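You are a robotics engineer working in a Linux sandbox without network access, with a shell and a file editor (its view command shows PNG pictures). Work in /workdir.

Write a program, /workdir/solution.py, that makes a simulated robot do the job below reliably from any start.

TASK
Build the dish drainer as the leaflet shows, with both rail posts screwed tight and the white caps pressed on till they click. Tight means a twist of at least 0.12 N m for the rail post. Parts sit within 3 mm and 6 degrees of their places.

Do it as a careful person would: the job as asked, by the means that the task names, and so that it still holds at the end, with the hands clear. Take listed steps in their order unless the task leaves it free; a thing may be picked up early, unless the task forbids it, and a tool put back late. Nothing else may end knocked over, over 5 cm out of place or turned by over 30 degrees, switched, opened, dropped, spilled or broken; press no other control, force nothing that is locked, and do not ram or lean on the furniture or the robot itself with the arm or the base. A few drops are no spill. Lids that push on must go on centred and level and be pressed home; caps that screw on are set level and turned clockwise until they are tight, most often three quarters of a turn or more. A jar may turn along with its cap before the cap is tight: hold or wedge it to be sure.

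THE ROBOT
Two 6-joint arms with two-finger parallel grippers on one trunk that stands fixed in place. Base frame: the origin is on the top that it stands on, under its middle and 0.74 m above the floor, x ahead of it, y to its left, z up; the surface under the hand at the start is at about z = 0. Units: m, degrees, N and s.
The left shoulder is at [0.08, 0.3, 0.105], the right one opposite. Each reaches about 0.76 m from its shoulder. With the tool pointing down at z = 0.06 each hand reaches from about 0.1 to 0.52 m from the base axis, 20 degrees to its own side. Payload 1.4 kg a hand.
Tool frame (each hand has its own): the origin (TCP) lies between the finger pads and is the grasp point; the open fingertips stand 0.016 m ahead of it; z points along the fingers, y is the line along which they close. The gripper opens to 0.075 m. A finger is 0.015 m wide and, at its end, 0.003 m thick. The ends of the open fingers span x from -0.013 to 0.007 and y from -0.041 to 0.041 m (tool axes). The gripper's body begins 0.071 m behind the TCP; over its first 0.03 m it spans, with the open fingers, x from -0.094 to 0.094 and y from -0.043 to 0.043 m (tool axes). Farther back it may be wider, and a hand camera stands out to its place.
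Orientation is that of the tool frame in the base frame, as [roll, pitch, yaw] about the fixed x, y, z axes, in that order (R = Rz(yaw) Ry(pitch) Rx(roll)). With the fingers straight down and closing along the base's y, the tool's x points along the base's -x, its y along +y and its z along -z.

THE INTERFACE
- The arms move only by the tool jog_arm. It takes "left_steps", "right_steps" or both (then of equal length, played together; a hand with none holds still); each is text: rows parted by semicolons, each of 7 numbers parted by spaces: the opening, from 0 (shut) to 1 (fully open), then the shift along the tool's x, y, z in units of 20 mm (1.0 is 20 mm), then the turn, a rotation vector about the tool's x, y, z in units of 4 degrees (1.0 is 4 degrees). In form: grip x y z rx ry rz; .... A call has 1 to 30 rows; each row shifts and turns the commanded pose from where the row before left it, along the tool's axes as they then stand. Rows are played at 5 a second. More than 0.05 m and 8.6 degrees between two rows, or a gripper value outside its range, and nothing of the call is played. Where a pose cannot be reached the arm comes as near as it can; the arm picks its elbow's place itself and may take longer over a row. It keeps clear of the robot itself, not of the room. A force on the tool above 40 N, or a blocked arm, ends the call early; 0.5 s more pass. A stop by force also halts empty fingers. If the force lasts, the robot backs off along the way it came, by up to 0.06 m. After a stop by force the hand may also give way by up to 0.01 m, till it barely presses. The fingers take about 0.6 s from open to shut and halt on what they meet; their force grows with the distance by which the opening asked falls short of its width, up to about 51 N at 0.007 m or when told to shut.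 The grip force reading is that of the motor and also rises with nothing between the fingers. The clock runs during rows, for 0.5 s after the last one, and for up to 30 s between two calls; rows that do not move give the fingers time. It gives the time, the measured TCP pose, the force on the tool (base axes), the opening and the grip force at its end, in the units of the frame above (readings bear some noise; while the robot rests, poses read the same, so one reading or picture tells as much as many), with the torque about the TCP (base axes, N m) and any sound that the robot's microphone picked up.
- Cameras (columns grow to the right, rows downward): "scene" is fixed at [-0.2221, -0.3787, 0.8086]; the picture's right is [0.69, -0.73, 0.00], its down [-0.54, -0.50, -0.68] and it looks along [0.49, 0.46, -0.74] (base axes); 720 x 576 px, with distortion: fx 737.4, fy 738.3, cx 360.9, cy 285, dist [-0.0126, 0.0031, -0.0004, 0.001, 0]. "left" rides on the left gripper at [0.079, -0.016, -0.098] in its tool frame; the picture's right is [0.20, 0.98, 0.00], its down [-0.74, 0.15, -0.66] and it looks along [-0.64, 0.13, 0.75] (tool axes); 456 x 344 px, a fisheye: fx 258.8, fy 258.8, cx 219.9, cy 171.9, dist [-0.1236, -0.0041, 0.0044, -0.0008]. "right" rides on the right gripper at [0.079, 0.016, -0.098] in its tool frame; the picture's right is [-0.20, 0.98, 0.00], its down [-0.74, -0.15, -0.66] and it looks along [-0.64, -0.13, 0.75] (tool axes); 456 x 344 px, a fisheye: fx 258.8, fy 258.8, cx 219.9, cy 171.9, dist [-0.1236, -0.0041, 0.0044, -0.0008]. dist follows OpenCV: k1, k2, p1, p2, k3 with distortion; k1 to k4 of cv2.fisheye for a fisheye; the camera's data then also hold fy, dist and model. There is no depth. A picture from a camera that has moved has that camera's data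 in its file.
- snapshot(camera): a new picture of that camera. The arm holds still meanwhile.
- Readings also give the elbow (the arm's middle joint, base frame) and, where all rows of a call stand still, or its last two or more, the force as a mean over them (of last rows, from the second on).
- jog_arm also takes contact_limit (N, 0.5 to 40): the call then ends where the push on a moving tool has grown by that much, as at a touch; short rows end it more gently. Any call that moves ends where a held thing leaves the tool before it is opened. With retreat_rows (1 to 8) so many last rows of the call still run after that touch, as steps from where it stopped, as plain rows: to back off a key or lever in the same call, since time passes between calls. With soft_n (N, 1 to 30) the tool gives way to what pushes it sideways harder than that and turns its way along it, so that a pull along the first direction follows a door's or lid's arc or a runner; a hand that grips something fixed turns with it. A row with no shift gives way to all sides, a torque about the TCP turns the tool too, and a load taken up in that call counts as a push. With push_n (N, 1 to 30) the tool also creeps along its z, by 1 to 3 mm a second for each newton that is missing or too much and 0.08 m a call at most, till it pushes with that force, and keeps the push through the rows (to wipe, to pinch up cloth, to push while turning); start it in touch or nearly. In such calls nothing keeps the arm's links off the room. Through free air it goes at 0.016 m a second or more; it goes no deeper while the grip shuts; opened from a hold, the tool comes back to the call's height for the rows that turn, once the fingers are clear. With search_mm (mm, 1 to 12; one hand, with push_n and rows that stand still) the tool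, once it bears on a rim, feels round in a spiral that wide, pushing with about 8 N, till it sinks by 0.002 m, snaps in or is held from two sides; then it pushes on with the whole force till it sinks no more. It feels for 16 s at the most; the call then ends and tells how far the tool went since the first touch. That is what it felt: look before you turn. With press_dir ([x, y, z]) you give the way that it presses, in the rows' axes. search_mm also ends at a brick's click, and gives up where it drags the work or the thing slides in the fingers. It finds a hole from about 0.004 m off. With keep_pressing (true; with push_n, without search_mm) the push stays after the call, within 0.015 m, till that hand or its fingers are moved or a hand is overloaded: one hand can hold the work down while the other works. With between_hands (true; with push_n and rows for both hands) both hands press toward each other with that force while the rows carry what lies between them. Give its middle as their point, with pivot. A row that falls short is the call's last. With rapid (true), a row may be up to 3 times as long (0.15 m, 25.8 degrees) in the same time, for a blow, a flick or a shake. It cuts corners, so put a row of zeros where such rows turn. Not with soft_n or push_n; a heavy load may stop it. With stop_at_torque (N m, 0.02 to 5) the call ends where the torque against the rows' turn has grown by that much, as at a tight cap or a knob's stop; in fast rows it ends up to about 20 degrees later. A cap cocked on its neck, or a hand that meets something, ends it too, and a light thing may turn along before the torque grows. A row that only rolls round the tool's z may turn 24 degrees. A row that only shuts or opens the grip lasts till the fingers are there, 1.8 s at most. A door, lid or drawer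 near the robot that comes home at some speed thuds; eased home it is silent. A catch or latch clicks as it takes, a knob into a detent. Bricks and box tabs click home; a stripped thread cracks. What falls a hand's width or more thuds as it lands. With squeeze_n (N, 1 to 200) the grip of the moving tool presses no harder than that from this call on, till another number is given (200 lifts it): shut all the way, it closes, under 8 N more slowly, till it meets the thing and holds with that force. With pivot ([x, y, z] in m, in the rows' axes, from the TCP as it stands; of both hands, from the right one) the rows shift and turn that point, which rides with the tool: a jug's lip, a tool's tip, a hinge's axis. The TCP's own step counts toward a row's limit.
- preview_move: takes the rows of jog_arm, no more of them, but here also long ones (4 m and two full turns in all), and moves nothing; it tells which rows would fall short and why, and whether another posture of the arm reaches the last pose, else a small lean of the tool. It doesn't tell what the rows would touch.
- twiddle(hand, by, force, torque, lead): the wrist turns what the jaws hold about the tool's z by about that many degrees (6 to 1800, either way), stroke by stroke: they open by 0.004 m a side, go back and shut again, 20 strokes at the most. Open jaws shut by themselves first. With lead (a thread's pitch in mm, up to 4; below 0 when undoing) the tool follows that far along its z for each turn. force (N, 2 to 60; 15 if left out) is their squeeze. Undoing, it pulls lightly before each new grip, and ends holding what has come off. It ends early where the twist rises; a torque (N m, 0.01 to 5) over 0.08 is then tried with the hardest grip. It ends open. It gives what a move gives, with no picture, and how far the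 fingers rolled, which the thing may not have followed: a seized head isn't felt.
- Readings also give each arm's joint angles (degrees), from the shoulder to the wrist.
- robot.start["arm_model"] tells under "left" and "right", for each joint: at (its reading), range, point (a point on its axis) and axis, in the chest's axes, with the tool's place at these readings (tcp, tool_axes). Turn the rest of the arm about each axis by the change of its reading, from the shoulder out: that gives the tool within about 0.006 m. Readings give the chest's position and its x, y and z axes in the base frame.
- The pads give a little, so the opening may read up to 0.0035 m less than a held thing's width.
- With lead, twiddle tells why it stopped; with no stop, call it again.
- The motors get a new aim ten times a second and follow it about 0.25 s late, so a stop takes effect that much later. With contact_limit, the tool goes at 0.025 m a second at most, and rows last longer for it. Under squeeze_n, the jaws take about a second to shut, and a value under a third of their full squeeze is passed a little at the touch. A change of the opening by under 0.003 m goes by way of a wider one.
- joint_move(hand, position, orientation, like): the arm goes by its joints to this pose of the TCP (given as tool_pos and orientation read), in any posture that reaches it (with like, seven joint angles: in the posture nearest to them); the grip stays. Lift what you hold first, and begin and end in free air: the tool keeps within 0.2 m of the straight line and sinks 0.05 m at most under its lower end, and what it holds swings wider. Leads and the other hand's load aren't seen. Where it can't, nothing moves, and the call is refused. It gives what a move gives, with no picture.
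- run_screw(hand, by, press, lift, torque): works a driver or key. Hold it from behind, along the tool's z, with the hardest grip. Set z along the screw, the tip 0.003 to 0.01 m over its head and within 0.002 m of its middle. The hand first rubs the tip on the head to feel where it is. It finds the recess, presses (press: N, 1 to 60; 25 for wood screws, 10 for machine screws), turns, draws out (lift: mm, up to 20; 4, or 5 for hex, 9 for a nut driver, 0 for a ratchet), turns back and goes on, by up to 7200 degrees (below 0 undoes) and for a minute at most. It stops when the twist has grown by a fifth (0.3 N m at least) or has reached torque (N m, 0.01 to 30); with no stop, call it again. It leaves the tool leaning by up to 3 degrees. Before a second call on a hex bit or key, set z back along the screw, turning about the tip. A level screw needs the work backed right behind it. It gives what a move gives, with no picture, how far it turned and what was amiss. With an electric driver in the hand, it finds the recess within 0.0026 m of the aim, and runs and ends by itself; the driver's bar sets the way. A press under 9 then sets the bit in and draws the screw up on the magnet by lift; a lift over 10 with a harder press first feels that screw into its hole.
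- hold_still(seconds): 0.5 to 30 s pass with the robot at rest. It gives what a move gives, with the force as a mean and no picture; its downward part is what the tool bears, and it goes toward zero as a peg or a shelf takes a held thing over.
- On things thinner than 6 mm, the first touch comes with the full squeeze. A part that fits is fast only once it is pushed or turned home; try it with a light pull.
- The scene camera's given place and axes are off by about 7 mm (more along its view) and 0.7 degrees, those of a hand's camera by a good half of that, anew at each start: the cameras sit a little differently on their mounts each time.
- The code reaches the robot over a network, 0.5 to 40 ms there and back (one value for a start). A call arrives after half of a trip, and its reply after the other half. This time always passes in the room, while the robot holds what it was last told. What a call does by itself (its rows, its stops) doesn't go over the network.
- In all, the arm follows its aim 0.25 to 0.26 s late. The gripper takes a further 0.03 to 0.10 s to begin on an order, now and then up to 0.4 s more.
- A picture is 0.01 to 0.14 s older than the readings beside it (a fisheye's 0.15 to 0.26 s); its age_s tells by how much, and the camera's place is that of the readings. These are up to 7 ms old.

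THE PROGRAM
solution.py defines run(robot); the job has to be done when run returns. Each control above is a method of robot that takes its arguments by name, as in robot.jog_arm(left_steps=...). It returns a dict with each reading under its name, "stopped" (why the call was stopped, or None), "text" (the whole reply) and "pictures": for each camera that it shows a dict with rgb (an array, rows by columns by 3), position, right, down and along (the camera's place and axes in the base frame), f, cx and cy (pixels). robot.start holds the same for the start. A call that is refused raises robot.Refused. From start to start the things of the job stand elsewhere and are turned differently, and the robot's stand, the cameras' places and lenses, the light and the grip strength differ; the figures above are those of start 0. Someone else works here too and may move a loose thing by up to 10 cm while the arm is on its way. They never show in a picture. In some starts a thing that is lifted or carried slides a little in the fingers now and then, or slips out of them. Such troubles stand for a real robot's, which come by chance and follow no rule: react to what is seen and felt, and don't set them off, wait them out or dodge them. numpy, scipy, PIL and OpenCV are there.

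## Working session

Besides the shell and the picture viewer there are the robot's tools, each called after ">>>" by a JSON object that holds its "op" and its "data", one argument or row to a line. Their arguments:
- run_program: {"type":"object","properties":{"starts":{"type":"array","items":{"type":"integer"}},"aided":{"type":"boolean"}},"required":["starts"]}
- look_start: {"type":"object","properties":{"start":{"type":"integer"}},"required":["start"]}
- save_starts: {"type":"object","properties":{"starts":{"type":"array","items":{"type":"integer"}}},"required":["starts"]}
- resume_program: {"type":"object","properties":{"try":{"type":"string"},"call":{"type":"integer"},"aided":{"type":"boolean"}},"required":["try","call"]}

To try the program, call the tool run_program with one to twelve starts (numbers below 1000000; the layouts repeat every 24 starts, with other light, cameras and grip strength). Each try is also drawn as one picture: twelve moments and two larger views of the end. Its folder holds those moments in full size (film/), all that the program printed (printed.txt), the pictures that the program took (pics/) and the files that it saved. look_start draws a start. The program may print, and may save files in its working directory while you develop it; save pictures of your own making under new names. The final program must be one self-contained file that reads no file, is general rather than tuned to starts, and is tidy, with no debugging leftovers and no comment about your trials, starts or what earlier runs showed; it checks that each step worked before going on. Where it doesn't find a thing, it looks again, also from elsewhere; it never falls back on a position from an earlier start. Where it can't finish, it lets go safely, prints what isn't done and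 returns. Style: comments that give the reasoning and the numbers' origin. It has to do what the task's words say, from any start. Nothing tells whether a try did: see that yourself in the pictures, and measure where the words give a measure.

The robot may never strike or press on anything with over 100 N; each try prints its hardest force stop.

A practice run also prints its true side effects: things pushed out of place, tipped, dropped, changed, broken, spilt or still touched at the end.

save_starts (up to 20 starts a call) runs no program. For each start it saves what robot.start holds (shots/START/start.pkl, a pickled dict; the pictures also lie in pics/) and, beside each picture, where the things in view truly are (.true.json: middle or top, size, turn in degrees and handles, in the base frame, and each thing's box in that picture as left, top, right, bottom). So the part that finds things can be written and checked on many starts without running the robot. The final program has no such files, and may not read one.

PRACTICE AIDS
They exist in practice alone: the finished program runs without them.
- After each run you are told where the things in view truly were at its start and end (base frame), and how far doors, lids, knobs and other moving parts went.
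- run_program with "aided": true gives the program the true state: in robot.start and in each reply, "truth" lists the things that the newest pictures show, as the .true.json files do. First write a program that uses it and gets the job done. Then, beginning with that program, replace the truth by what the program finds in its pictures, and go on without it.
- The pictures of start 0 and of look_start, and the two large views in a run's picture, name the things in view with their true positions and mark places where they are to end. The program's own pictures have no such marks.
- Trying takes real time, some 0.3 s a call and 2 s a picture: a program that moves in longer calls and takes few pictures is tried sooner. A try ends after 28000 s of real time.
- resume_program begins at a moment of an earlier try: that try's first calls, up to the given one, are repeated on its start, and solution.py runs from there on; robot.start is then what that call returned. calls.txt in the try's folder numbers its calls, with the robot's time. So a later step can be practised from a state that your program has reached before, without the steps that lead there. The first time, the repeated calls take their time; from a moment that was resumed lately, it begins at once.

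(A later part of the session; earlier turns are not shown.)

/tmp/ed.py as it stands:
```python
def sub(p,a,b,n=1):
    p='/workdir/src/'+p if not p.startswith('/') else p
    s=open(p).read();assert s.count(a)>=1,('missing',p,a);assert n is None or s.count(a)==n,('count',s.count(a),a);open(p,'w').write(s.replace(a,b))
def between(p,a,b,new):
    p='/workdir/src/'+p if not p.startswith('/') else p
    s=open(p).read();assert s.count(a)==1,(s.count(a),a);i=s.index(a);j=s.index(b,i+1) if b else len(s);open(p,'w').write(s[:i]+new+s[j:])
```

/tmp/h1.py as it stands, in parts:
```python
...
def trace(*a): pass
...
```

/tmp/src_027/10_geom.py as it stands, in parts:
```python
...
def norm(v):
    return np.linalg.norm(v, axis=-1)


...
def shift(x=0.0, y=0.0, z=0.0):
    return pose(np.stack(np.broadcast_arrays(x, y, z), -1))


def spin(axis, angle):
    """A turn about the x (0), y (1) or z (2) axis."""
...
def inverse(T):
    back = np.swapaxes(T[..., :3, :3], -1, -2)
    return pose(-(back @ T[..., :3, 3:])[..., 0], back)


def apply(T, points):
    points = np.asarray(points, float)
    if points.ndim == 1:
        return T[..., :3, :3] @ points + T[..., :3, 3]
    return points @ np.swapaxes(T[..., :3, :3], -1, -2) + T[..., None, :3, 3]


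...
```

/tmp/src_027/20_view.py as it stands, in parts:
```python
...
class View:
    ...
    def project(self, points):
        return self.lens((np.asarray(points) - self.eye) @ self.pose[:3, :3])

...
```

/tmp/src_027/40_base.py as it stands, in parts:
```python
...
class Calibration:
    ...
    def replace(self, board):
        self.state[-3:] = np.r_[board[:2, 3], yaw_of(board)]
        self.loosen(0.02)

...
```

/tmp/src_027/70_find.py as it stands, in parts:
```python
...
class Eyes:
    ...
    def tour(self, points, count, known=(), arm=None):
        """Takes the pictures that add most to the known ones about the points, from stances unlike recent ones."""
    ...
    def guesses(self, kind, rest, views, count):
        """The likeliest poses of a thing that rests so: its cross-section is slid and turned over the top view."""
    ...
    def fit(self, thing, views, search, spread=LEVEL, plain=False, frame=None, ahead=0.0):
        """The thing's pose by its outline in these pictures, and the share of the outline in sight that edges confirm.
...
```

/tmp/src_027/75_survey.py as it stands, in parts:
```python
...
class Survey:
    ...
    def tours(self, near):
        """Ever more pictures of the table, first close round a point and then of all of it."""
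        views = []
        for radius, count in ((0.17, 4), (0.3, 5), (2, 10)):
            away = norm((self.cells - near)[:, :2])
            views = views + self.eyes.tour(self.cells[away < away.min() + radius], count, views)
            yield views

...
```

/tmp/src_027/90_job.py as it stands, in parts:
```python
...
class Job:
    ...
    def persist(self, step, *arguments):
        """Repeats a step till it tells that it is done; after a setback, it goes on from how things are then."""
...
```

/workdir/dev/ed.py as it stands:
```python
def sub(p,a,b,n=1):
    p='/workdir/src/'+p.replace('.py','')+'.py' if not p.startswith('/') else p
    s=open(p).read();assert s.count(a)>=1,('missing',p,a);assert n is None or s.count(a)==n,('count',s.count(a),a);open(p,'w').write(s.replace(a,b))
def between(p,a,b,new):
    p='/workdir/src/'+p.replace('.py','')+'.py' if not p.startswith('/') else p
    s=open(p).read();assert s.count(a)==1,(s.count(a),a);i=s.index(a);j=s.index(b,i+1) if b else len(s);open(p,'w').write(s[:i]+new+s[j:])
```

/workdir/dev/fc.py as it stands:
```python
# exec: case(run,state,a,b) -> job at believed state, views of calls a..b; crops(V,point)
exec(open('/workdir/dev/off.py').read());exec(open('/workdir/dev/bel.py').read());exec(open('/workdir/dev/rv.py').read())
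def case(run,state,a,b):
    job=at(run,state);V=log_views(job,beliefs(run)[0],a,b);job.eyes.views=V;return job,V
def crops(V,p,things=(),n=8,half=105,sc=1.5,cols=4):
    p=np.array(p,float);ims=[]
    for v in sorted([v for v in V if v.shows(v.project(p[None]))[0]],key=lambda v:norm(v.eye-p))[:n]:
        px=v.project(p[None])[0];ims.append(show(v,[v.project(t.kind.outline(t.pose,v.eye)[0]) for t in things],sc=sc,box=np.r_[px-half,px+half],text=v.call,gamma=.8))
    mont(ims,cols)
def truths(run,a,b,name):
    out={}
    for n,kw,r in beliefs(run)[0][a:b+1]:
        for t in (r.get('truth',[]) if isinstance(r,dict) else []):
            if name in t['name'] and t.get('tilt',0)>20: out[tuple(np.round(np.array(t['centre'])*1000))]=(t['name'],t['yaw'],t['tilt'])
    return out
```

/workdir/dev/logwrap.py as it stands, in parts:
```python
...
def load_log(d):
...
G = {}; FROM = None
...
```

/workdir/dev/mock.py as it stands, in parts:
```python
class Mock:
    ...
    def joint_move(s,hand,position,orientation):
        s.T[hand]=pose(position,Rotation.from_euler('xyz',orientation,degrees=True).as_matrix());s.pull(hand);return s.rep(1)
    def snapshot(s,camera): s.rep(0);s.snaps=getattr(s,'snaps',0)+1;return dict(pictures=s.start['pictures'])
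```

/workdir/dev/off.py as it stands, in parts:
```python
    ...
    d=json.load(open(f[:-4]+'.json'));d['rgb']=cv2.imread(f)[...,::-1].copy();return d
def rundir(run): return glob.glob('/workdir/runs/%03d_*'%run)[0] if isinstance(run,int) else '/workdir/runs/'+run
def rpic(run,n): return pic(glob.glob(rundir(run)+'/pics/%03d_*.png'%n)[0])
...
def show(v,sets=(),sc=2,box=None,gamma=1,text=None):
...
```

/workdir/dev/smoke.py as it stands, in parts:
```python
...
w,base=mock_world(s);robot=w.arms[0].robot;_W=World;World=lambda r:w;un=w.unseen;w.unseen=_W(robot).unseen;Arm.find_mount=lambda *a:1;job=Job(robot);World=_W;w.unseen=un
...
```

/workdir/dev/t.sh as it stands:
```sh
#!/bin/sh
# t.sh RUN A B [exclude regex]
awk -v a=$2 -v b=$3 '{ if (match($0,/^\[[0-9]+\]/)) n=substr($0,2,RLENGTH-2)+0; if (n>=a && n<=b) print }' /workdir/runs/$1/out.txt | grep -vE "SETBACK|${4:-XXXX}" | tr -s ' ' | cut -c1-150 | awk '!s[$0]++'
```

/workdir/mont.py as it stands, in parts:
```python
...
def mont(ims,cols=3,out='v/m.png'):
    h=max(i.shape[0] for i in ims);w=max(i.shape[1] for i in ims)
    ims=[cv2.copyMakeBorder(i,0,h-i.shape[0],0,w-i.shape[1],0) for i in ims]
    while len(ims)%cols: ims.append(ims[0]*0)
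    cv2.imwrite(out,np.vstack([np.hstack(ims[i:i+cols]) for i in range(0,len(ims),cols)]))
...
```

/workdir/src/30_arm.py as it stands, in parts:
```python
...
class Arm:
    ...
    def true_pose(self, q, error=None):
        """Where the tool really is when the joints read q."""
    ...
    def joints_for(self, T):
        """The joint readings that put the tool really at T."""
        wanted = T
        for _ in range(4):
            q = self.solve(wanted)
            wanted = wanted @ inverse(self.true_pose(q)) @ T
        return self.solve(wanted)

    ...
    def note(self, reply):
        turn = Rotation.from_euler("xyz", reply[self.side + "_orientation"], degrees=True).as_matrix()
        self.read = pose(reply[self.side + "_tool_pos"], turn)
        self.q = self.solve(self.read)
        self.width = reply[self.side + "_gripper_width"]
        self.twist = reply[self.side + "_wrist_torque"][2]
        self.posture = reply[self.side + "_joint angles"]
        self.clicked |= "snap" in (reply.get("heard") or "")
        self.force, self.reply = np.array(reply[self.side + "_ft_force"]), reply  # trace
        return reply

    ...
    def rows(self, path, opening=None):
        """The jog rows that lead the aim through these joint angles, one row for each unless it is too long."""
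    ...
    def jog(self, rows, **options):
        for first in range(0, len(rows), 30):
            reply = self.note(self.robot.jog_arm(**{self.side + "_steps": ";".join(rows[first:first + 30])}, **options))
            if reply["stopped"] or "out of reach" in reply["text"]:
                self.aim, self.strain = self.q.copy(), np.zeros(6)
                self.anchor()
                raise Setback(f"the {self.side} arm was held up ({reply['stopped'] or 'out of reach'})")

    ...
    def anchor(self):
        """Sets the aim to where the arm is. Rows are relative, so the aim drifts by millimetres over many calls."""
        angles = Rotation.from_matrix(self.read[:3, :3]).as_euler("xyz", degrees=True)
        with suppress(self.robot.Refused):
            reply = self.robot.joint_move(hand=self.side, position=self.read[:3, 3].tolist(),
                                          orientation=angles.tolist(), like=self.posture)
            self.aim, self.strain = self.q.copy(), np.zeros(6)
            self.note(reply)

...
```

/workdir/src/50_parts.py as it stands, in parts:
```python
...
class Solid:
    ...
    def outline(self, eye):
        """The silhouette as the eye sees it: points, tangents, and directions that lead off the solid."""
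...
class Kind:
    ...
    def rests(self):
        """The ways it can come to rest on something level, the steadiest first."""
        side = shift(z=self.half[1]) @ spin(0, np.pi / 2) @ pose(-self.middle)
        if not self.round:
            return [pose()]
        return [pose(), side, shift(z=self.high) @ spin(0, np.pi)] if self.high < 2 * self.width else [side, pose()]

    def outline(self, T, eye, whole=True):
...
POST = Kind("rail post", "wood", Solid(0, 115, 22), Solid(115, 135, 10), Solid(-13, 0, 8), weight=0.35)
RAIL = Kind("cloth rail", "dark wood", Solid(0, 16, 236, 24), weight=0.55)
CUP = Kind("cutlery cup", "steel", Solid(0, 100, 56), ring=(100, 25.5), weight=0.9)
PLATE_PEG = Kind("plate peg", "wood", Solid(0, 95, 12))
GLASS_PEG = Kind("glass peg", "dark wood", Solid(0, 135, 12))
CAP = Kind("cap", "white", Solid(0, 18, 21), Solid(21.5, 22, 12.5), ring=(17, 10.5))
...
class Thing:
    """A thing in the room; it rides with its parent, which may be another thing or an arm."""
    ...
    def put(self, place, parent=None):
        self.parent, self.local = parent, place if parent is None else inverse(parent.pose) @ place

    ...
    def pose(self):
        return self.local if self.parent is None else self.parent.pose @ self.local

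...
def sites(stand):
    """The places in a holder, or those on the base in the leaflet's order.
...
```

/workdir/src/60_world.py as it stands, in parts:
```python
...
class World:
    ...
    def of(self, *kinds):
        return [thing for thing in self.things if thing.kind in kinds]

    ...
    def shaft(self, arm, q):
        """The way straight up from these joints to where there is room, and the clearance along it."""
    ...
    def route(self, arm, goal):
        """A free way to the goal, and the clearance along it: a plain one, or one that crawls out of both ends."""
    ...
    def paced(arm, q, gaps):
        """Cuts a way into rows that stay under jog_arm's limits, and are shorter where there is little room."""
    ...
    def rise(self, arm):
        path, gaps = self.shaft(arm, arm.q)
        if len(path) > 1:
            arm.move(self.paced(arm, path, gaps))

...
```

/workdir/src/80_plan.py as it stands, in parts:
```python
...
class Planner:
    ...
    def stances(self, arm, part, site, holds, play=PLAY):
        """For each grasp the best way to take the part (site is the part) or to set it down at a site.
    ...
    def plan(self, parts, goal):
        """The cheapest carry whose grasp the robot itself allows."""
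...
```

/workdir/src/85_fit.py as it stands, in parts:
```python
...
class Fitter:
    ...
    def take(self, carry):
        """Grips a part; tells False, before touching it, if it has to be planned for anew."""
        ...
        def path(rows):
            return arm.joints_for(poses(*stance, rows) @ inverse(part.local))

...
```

View /workdir/v/a.png

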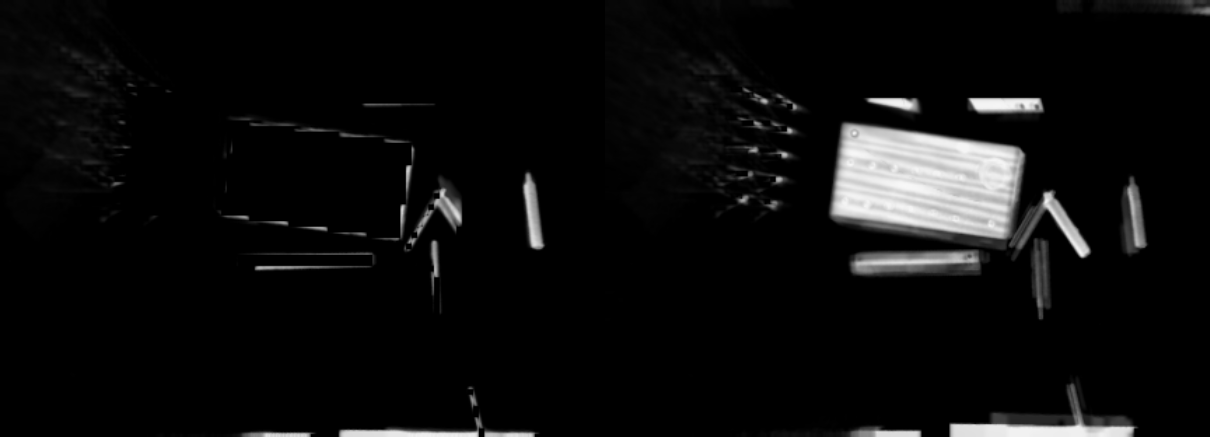

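```bash
cd /workdir && python3 - <<'EOF'
exec(open('dev/fc.py').read())
job,V=case('027_start20',106,0,104);w=job.world
for t in w.of(POST): w.things.remove(t)
w.things=[t for i,t in enumerate(w.things) if t.kind.colour or i<7 or not t.kind.round]
for z,k in ((.011,0),(.033,1)):
    s,g=job.eyes.guesses(POST,shift(z=z-.011)@POST.rests()[0],V[-12:],6)[k]
    middle=pose(apply(g,POST.middle))
    for turn in (0,np.pi):
        th=Thing(POST,middle@spin(2,turn)@inverse(middle)@g)
        for search in (.008,.002):
            p,s=job.eyes.fit(th,V[-12:],search);th.put(p)
        print(s,th.middle*1000,p[:3,2],np.array([job.eyes.fit(th,[v],.002)[1] for v in V[-12:]]))
job,V=case('027_start13',565,540,565)
crops(V,[.29,.07,.034],n=8,half=90,sc=1.75)
EOF
```

```text
0.5511111111111111 [ 243.46 -321.46   11.  ] [ 0.99  0.12 -0.  ] [ nan 0.33  nan 0.59  nan 0.58 0.58  nan  nan  nan  nan  nan]
0.5422222222222223 [ 243.59 -321.38   11.  ] [-0.99 -0.1  -0.  ] [ nan 0.29  nan 0.54  nan 0.52 0.37  nan  nan  nan  nan  nan]
0.4725609756097561 [ 221.38 -198.69   32.96] [ 0.84  0.55 -0.  ] [ nan  nan  nan 0.52  nan 0.38 0.53  nan  nan 0.48  nan 0.43]
0.4397590361445783 [ 223.31 -197.86   33.02] [-0.84 -0.55  0.  ] [ nan  nan  nan 0.48  nan 0.45 0.4   nan  nan 0.5   nan 0.35]
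```

View /workdir/v/m.png

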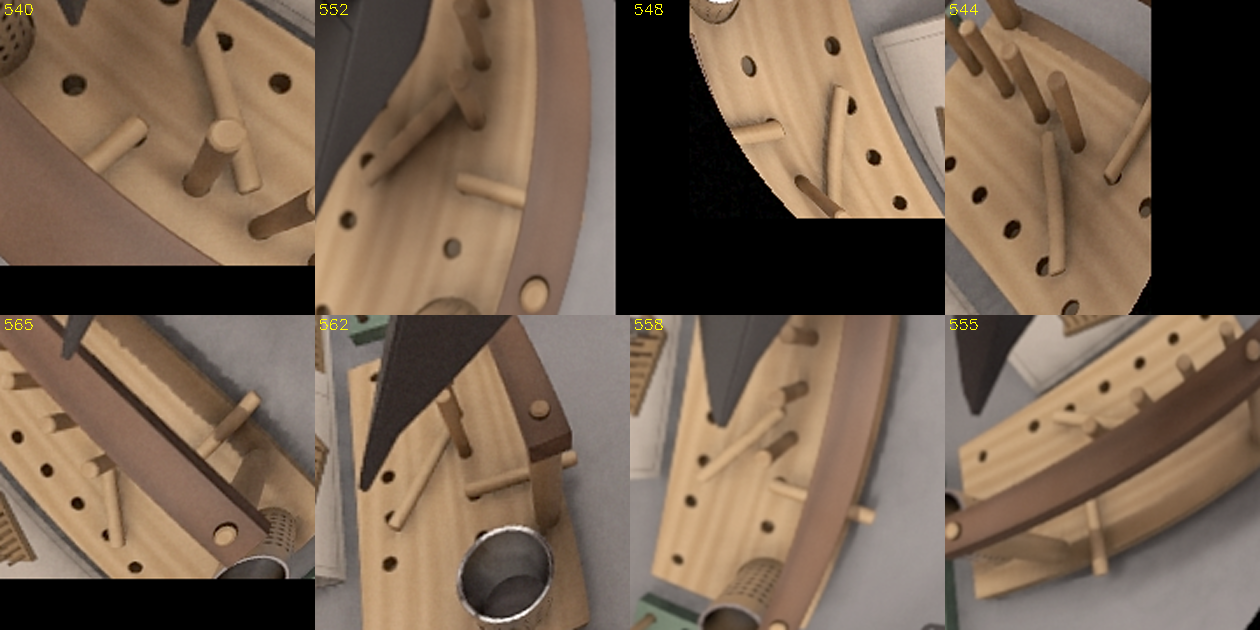

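```bash
cd /workdir && python3 - <<'EOF'
exec(open('dev/fc.py').read())
job,V=case('027_start20',106,0,104);w=job.world
for t in w.of(POST): w.things.remove(t)
w.things=[t for i,t in enumerate(w.things) if t.kind.colour or i<7 or not t.kind.round]
T=[]
for z,k in ((.011,0),(.033,1)):
    s,g=job.eyes.guesses(POST,shift(z=z-.011)@POST.rests()[0],V[-12:],6)[k]
    th=Thing(POST,g)
    for search in (.008,.002):
        p,s=job.eyes.fit(th,V[-12:],search);th.put(p)
    T.append(th)
ims=[]
for th,calls in zip(T,((30,86),(76,46))):
  for v in V:
    if v.call in calls:
        px=v.project(th.middle[None])[0];p,s=job.eyes.fit(th,[v],.003)
        ims.append(show(v,[v.project(POST.outline(th.pose,v.eye,False)[0]),v.project(POST.outline(p,v.eye,False)[0])],sc=5,box=np.r_[px-60,px+60],text=(v.call,round(s,2)),gamma=.8))
mont(ims,2)
EOF
```

```text
(no output)
```

View /workdir/v/m.png

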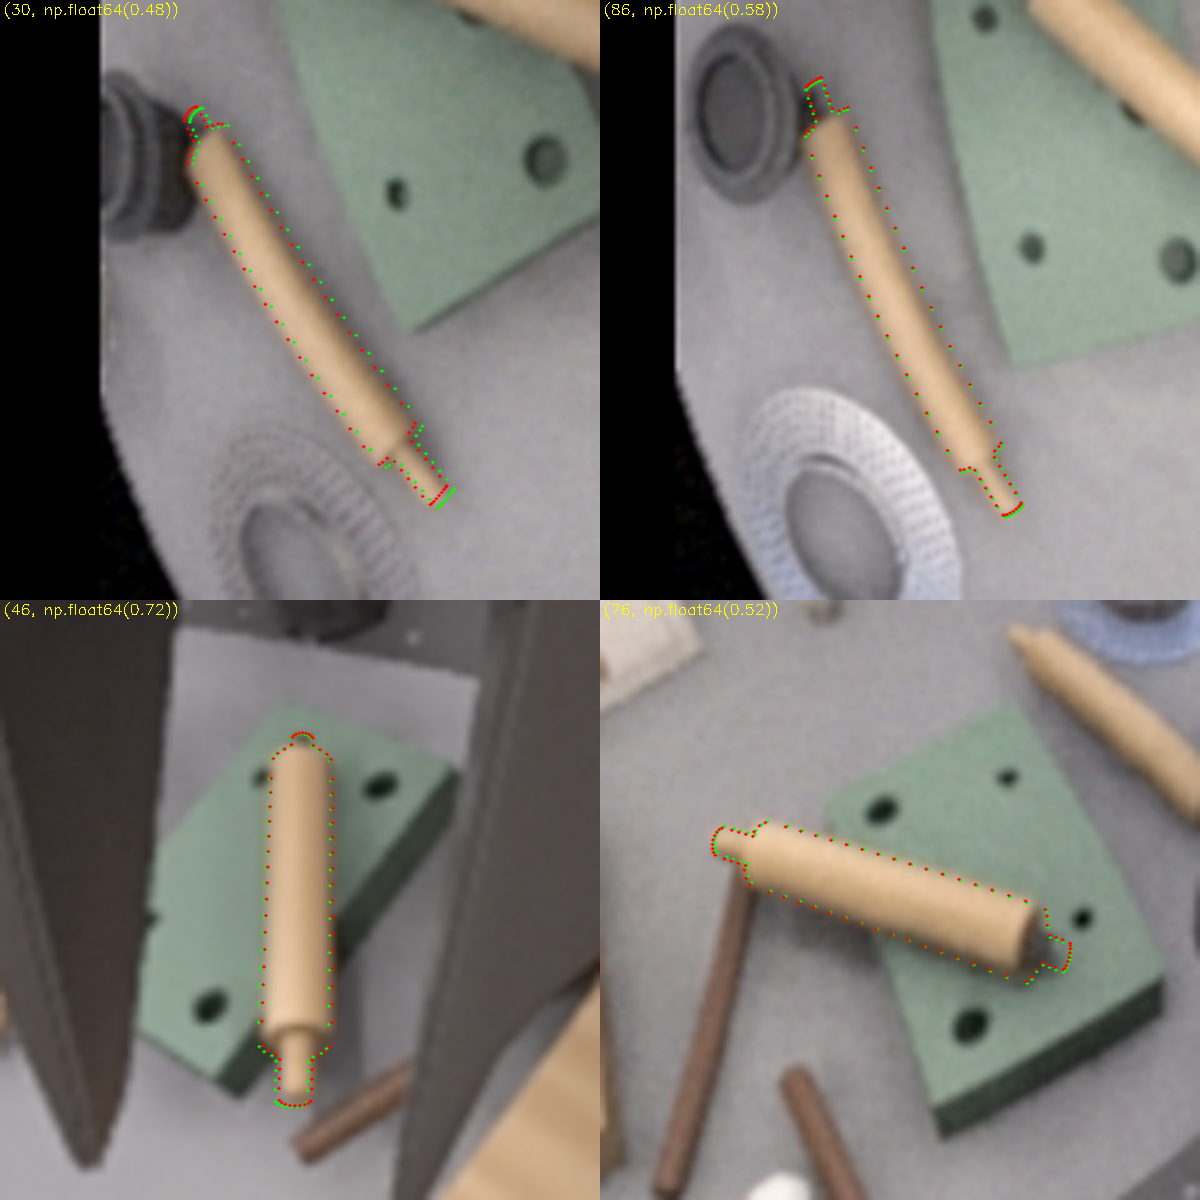

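```bash
cd /workdir && cat > /tmp/sl.py <<'EOF'
exec(open('/workdir/dev/off.py').read())
import re,collections
for d in sorted(glob.glob('/workdir/runs/'+sys.argv[1])):
    try: log=load_log(d)
    except Exception: continue
    out=[]
    for i,(n,kw,r) in enumerate(log):
        if isinstance(r,dict) and (r.get('stopped') and 'block' not in r['stopped'] or 'thud' in (r.get('heard') or '')):
            s=[k[:-6] for k in kw if k.endswith('_steps')];s=s[0] if s else None
            p=[x for x in log[:i] if x[0]=='jog_arm'][-1][2]
            out.append((i,(r.get('stopped') or '')[11:75],r.get('heard'),s and (p[s+'_gripper_width'],r[s+'_tool_pos'])))
    print(os.path.basename(d),len(log),*out[:3]) if out else print(os.path.basename(d)[2:].replace('_start',':'),end=' ')
EOF
python3 /tmp/sl.py '0[12]*' 2>&1 | cut -c1-520
```

```text
0:0 1:0 2:0 3:0 4:0 5:0 6:1 6:13 6:17 6:19 6:2 6:20 6:6 6:9 7:11 7:16 7:22 7:23 7:8 7:9 8:0 8:1 8:19 8:2 8:8 8:9 9:2 020_start0 259 (258, 'row 6 (right hand): the force on the tool passed its limit at 40', None, (0.0426, [0.2394, 0.0029, 0.015]))
0:1 0:13 0:19 0:2 0:8 0:9 1:0 1:1 2:19 2:3 022_start8 53 (52, 'row 9 (left hand): the held thing left the tool; the commanded p', None, (0.0552, [0.2935, 0.0031, 0.1582]))
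3:0 3:11 023_start17 182 (65, 'row 9 (right hand): the held thing left the tool; the commanded ', None, (0.0187, [0.3966, 0.1777, 0.1167]))
3:22 3:23 3:3 3:8 3:9 4:0 4:17 4:22 4:23 4:3 4:9 5:0 5:1 5:10 5:12 5:17 5:19 5:2 5:22 5:4 5:5 5:6 5:7 026_start0 840 (308, 'row 11 (right hand): the held thing left the tool; the commanded', None, (0.0548, [0.2131, -0.0508, 0.1373]))
026_start1 801 (772, '', 'thud', (0.0198, [0.3069, 0.1296, 0.163]))
6:10 026_start17 721 (263, 'row 10 (left hand): the held thing left the tool; the commanded ', None, (0.023, [0.2743, 0.3947, 0.1352]))
6:2 6:22 6:4 6:5 6:6 6:7 7:11 7:12 7:13 7:14 7:15 7:16 7:19 7:20 7:23 7:3 027_start8 768 (312, 'row 9 (right hand): the held thing left the tool; the commanded ', None, (0.0545, [0.311, 0.0442, 0.1414]))
7:9 
```

```bash
cd /workdir; cat dev/pl.py; dev/t.sh 027_start8 300 335 'settle|    end|  base'; python3 - <<'EOF'
exec(open('dev/fc.py').read())
print(truths('027_start8',312,330,'cup'))
job,V=case('027_start8',327,313,327);w=job.world
crops(V,[.234,-.061,.03],w.of(CUP),n=4,half=130,sc=1.2)
EOF
```

```text
exec(open('/workdir/dev/off.py').read());exec(open('/workdir/dev/bel.py').read())
def show_plan(job,kind):
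    w=job.world;g=[s for s in sites(job.survey.base) if s.kind is kind and not any(p.fitted and s.has(p) for p in w.of(kind))][0];t=time.time()
    try: c=job.planner.choose([p for p in w.of(kind) if not p.fitted],g)
    except Setback as e: print(e);return
    print(c.arm.side,'pitch',np.arctan2(c.hold[0,2],-c.hold[2,2])/DEG,apply(c.hold,PAD)*1000,'cost',job.planner.cost,'slant',None if c.place is None else (c.place@c.hold)[2,1],c.site is g,c.site.middle*1000,time.time()-t);return c
def who(w,arm,q,opening,lim=.02,ignore=()):
    centres,radii=arm.balls(q[None],opening);out=[]
    for t in w.around(arm,ignore):
        g=w.distances(centres,[t],0.1)[0]-radii
        if g.min()<lim: out.append((t.kind.name,*map(int,t.middle*1000),'ball',int(g.argmin()),round(float(g.min())*1000,1)))
        if arm.held:
            sk=apply(arm.true_pose(q)@arm.held.local,arm.held.kind.skin());d=w.distances(sk,[t],0.1).min()
            if d<lim: out.append(('held vs',t.kind.name,*map(int,t.middle*1000),round(float(d)*1000,1)))
    g=w.gaps(arm,q[None],opening,ignore)[0];out.append(('least',int(g.argmin()),round(float(g.min())*1000,1)))
    return out
[300] sight holder of the plate pegs 0.87 [348.22 501.38 10.99] [ 3.12 -1.36] [0.01 0. ]
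[300] sight holder of the posts 0.93 [399.98 -96.29 10.97] [-0.39 0.1 ] [-0.02 -0.01]
[300] sight cutlery cup 0.76 [103.19 -74.14 49.82] [-1.1 -0.82] [0.04 0.06]
[300] sight cap 0.97 [176.48 98.01 8.86] [0.64 0.55] [-0. -0.]
[300] sight cap 0.97 [ 98.64 174.72 8.93] [1.22 0.52] [-0. 0.]
[300] sight cap 0.93 [55.61 89.02 8.95] [0.65 0.76] [0. 0.]
[301] cutlery cup right pitch 26.00 cost 1.21 [103.19 -74.14 49.82] to [367.37 52.65 60. ] t 631.30
[304] sight cutlery cup 0.83 [104.56 -71.92 47.32] [1.22 1.81] [0.22 0.55]
[308] at [-0.15 0.64 0.3 ] tips 63.82 [-1.6 -0.2 1.6]
[309] gripped 54.50 58.10
Setback: the right arm was held up (stopped in row 9 (right hand): the held thing left the tool; the commanded pose is now the measured one).
The cutlery cup has slipped out of the right hand.
[313] locate cutlery cup [310.83 48.72 105.67]
[327] guess cutlery cup 0.23 0.80 [ 71.1 251.24 28.18] [ 0.03 -1. 0. ]
[327] guess cutlery cup 0.25 0.81 [ 87.49 236.06 56.18] [ 0.01 -1. -0. ]
[327] guess cutlery cup 0.25 0.85 [ 87.03 225.95 56.11] [0.01 1. 0. ]
[327] no plan [inf, inf, inf, inf] [0.8, 0.3]
Setback: no grasp brings the cutlery cup to its place.
[327] GAVE UP cutlery cup
{(np.float64(234.0), np.float64(-61.0), np.float64(28.0)): ('cutlery cup', -132.0, 90)}
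```

View /workdir/v/m.png

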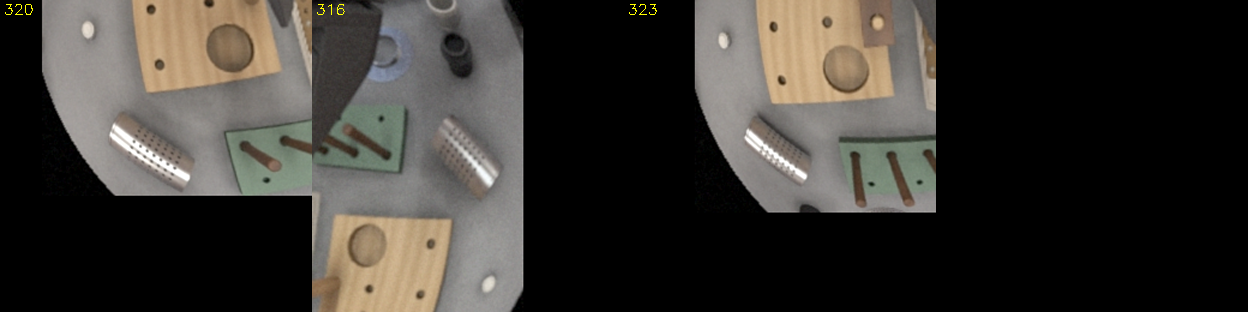

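```bash
cd /workdir && cat dev/rep.py | head -40; cat build.sh; python3 - <<'EOF'
exec(open('dev/off.py').read())
import collections
for run in ('027_start20','027_start8','027_start3'):
    log=load_log(rundir(run))
    for i in (0,8,30,60,100): print(run,i,log[i][0],dict(collections.Counter(t['name'] for t in log[i][2].get('truth',[]))))
print([t for t in log[100][2]['truth'] if 'post' in t['name']][:1])
EOF
```

```text
# python3 dev/rep.py RUN... : replays with the run's own solution.py; dumps the believed world before every call to /tmp/rep/RUN.pkl  (entry i = belief after digesting call i)
import sys,os,io,contextlib
os.makedirs('/tmp/rep',exist_ok=True)
for run_ in sys.argv[1:]:
    run_=os.path.basename(run_.rstrip('/'))
    g={'__name__':'x'};exec(open(f'/workdir/runs/{run_}/solution.py').read(),g);np=g['np']
    log=g['load_log']('/workdir/runs/'+run_);B={};L=g['Logged'];add=L.add;cur={};F=g['Fitter'];pl=F.place
    names={id(v):k for k,v in g.items() if isinstance(v,g['Kind'])}
    def place(s,arm,site,*a): cur['site']=site;return pl(s,arm,site,*a)
    F.place=place
    def add2(s,e):
        j=g['G'].get('j')
        if j and j.survey.base:
            w=j.world
            B[len(s.log)-1]=dict(things=[(names.get(id(t.kind)) or [x.__dict__ for x in t.kind.solids],t.pose,t.fitted,w.things.index(t.parent) if t.parent in w.things else getattr(t.parent,'side',None)) for t in w.things],unseen=[t.pose[1,3]-0.5 for t in w.unseen],
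                arms=[dict(q=a.q,error=a.error.copy(),mount=a.mount,width=a.width,opening=a.opening,aim=a.aim,strain=a.strain) for a in w.arms],site=cur['site'].pose if cur else None,grey=[j.eyes.grey.get(a) for a in w.arms],cal=(j.eyes.calibration.state.copy(),j.eyes.calibration.doubt.astype('f8')) if log[len(s.log)-1][0]=='snapshot' else None)
        add(s,e)
    L.add=add2
    with contextlib.redirect_stdout(io.StringIO()):
        try: g['main'](L(None,log))
        except g['End']: pass
        except AssertionError as e: print('diverged',e,file=sys.stderr)
    g['pickle'].dump(B,open(f'/tmp/rep/{run_}.pkl','wb'));print(run_,len(B),len(log))
#!/bin/sh
cd /workdir; if [ -n "$1" ]; then cat src/*.py dev/logwrap.py "$@" > solution.py; else cat src/*.py > solution.py; fi; python3 -m py_compile solution.py
027_start20 0 start {'drainer base': 1, 'plate peg': 10, 'glass peg': 3, 'cloth rail': 1, 'cutlery cup': 1}
027_start20 8 snapshot {'drainer base': 1, 'plate peg': 10, 'glass peg': 3, 'cloth rail': 1, 'cutlery cup': 1}
027_start20 30 snapshot {'drainer base': 1, 'plate peg': 10, 'glass peg': 3, 'cloth rail': 1, 'cutlery cup': 1}
027_start20 60 jog_arm {'drainer base': 1, 'plate peg': 10, 'glass peg': 3, 'cloth rail': 1, 'cutlery cup': 1}
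027_start20 100 jog_arm {'drainer base': 1, 'plate peg': 10, 'glass peg': 3, 'cloth rail': 1, 'cutlery cup': 1}
027_start8 0 start {'drainer base': 1, 'plate peg': 10, 'glass peg': 3, 'cloth rail': 1, 'cutlery cup': 1}
027_start8 8 snapshot {'drainer base': 1, 'plate peg': 10, 'glass peg': 3, 'cloth rail': 1, 'cutlery cup': 1}
027_start8 30 jog_arm {'drainer base': 1, 'plate peg': 10, 'glass peg': 3, 'cloth rail': 1, 'cutlery cup': 1}
027_start8 60 joint_move {'drainer base': 1, 'plate peg': 10, 'glass peg': 3, 'cloth rail': 1, 'cutlery cup': 1}
027_start8 100 jog_arm {'drainer base': 1, 'plate peg': 10, 'glass peg': 2, 'cloth rail': 1, 'cutlery cup': 1, 'peg cap': 1}
027_start3 0 start {'drainer base': 1, 'plate peg': 10, 'glass peg': 3, 'cloth rail': 1, 'cutlery cup': 1}
027_start3 8 snapshot {'drainer base': 1, 'plate peg': 10, 'glass peg': 3, 'cloth rail': 1, 'cutlery cup': 1}
027_start3 30 jog_arm {'drainer base': 1, 'plate peg': 10, 'glass peg': 3, 'cloth rail': 1, 'cutlery cup': 1}
027_start3 60 joint_move {'drainer base': 1, 'plate peg': 10, 'glass peg': 3, 'cloth rail': 1, 'cutlery cup': 1}
027_start3 100 jog_arm {'drainer base': 1, 'plate peg': 10, 'glass peg': 1, 'cloth rail': 1, 'cutlery cup': 1, 'peg cap': 2}
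[]
```

```bash
cd /workdir && cat > dev/d1.py <<'EOF'


# drop test: lets go of parts in mid-carry and records the tours
def drop(job, goal, rng):
    w, f = job.world, job.fitter
    parts = sorted(w.of(goal.kind), key=lambda part: norm(part.middle[:2] - [0.15, 0.05]))
    carry = job.planner.plan(parts, goal)
    if not f.take(carry): return False
    arm, part = carry.arm, carry.part
    (cost,), (place,), _ = job.planner.stances(arm, part, carry.site, inverse(part.local)[None])
    w.rise(arm)
    path, gaps = w.shaft(arm, arm.joints_for(shift(z=0.035) @ place @ inverse(part.local)))
    q = w.paced(arm, *w.route(arm, path[-1])); k = min(rng.integers(4, 10), len(q) - 2)
    arm.jog(arm.rows(q[:k]) + arm.rows(np.r_[q[k:], q[-1:], q[-1:], q[-1:]], min(part.kind.width + 0.012, 0.075)))
    part.put(arm.true_pose(q[k]) @ part.local); arm.held = None; w.things.remove(part)
    trace('DROPPED', goal.kind.name, part.middle * 1000)
    with suppress(Setback):
        for _ in islice(job.survey.tours(part.middle), 2): pass
    trace('TOURED')
    return True
def main(robot):
    job = G['j'] = Job(robot); job.persist(job.survey.first_look); rng = np.random.default_rng(int(abs(job.survey.base.pose[1, 3]) * 1e5))
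    goals = sites(job.survey.base)
    for kind in (CUP, RAIL, POST, PLATE_PEG, GLASS_PEG, CAP):
        if job.world.of(kind): job.persist(drop, job, [g for g in goals if g.kind is kind][0], rng)
    job.eyes.tour(job.survey.cells, 10); trace('LAST')
    job.persist(job.withdraw); robot.snapshot(camera='scene')
TRIES = 5
EOF
cat > /tmp/e.py <<'EOF'
exec(open('/workdir/dev/ed.py').read())
sub('30_arm','''        angles = Rotation.from_matrix(self.read[:3, :3]).as_euler("xyz", degrees=True)
        with suppress(self.robot.Refused):
            reply = self.robot.joint_move(hand=self.side, position=self.read[:3, 3].tolist(),
                                          orientation=angles.tolist(), like=self.posture)''','''        with suppress(self.robot.Refused):
            reply = self.robot.joint_move(hand=self.side, position=self.read[:3, 3].tolist(),
                                          orientation=self.angles, like=self.posture)''')
sub('30_arm','''        turn = Rotation.from_euler("xyz", reply[self.side + "_orientation"], degrees=True).as_matrix()
        self.read = pose(reply[self.side + "_tool_pos"], turn)''','''        self.angles, self.posture = reply[self.side + "_orientation"], reply[self.side + "_joint angles"]
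        self.read = pose(reply[self.side + "_tool_pos"], Rotation.from_euler("xyz", self.angles, degrees=True).as_matrix())''')
sub('30_arm','''        self.posture = reply[self.side + "_joint angles"]
''','')
EOF
python3 /tmp/e.py; python3 dev/smoke.py 0 0 | tail -2; python3 dev/smoke.py 9 0.1 | tail -2; ./build.sh dev/d1.py
```

```text
[] 941.5999999999998 535 21.426446676254272 Counter()
[] 1790.3999999999958 956 35.94578218460083 Counter({'Setback: the base does not show where it was.': 3, 'Setback: the post does not get tight.': 1, 'Setback: the post is not between the fingers.': 1, 'Setback: the cloth rail does not show where it was.': 1, 'Setback: the plate peg is not between the fingers.': 1})
```

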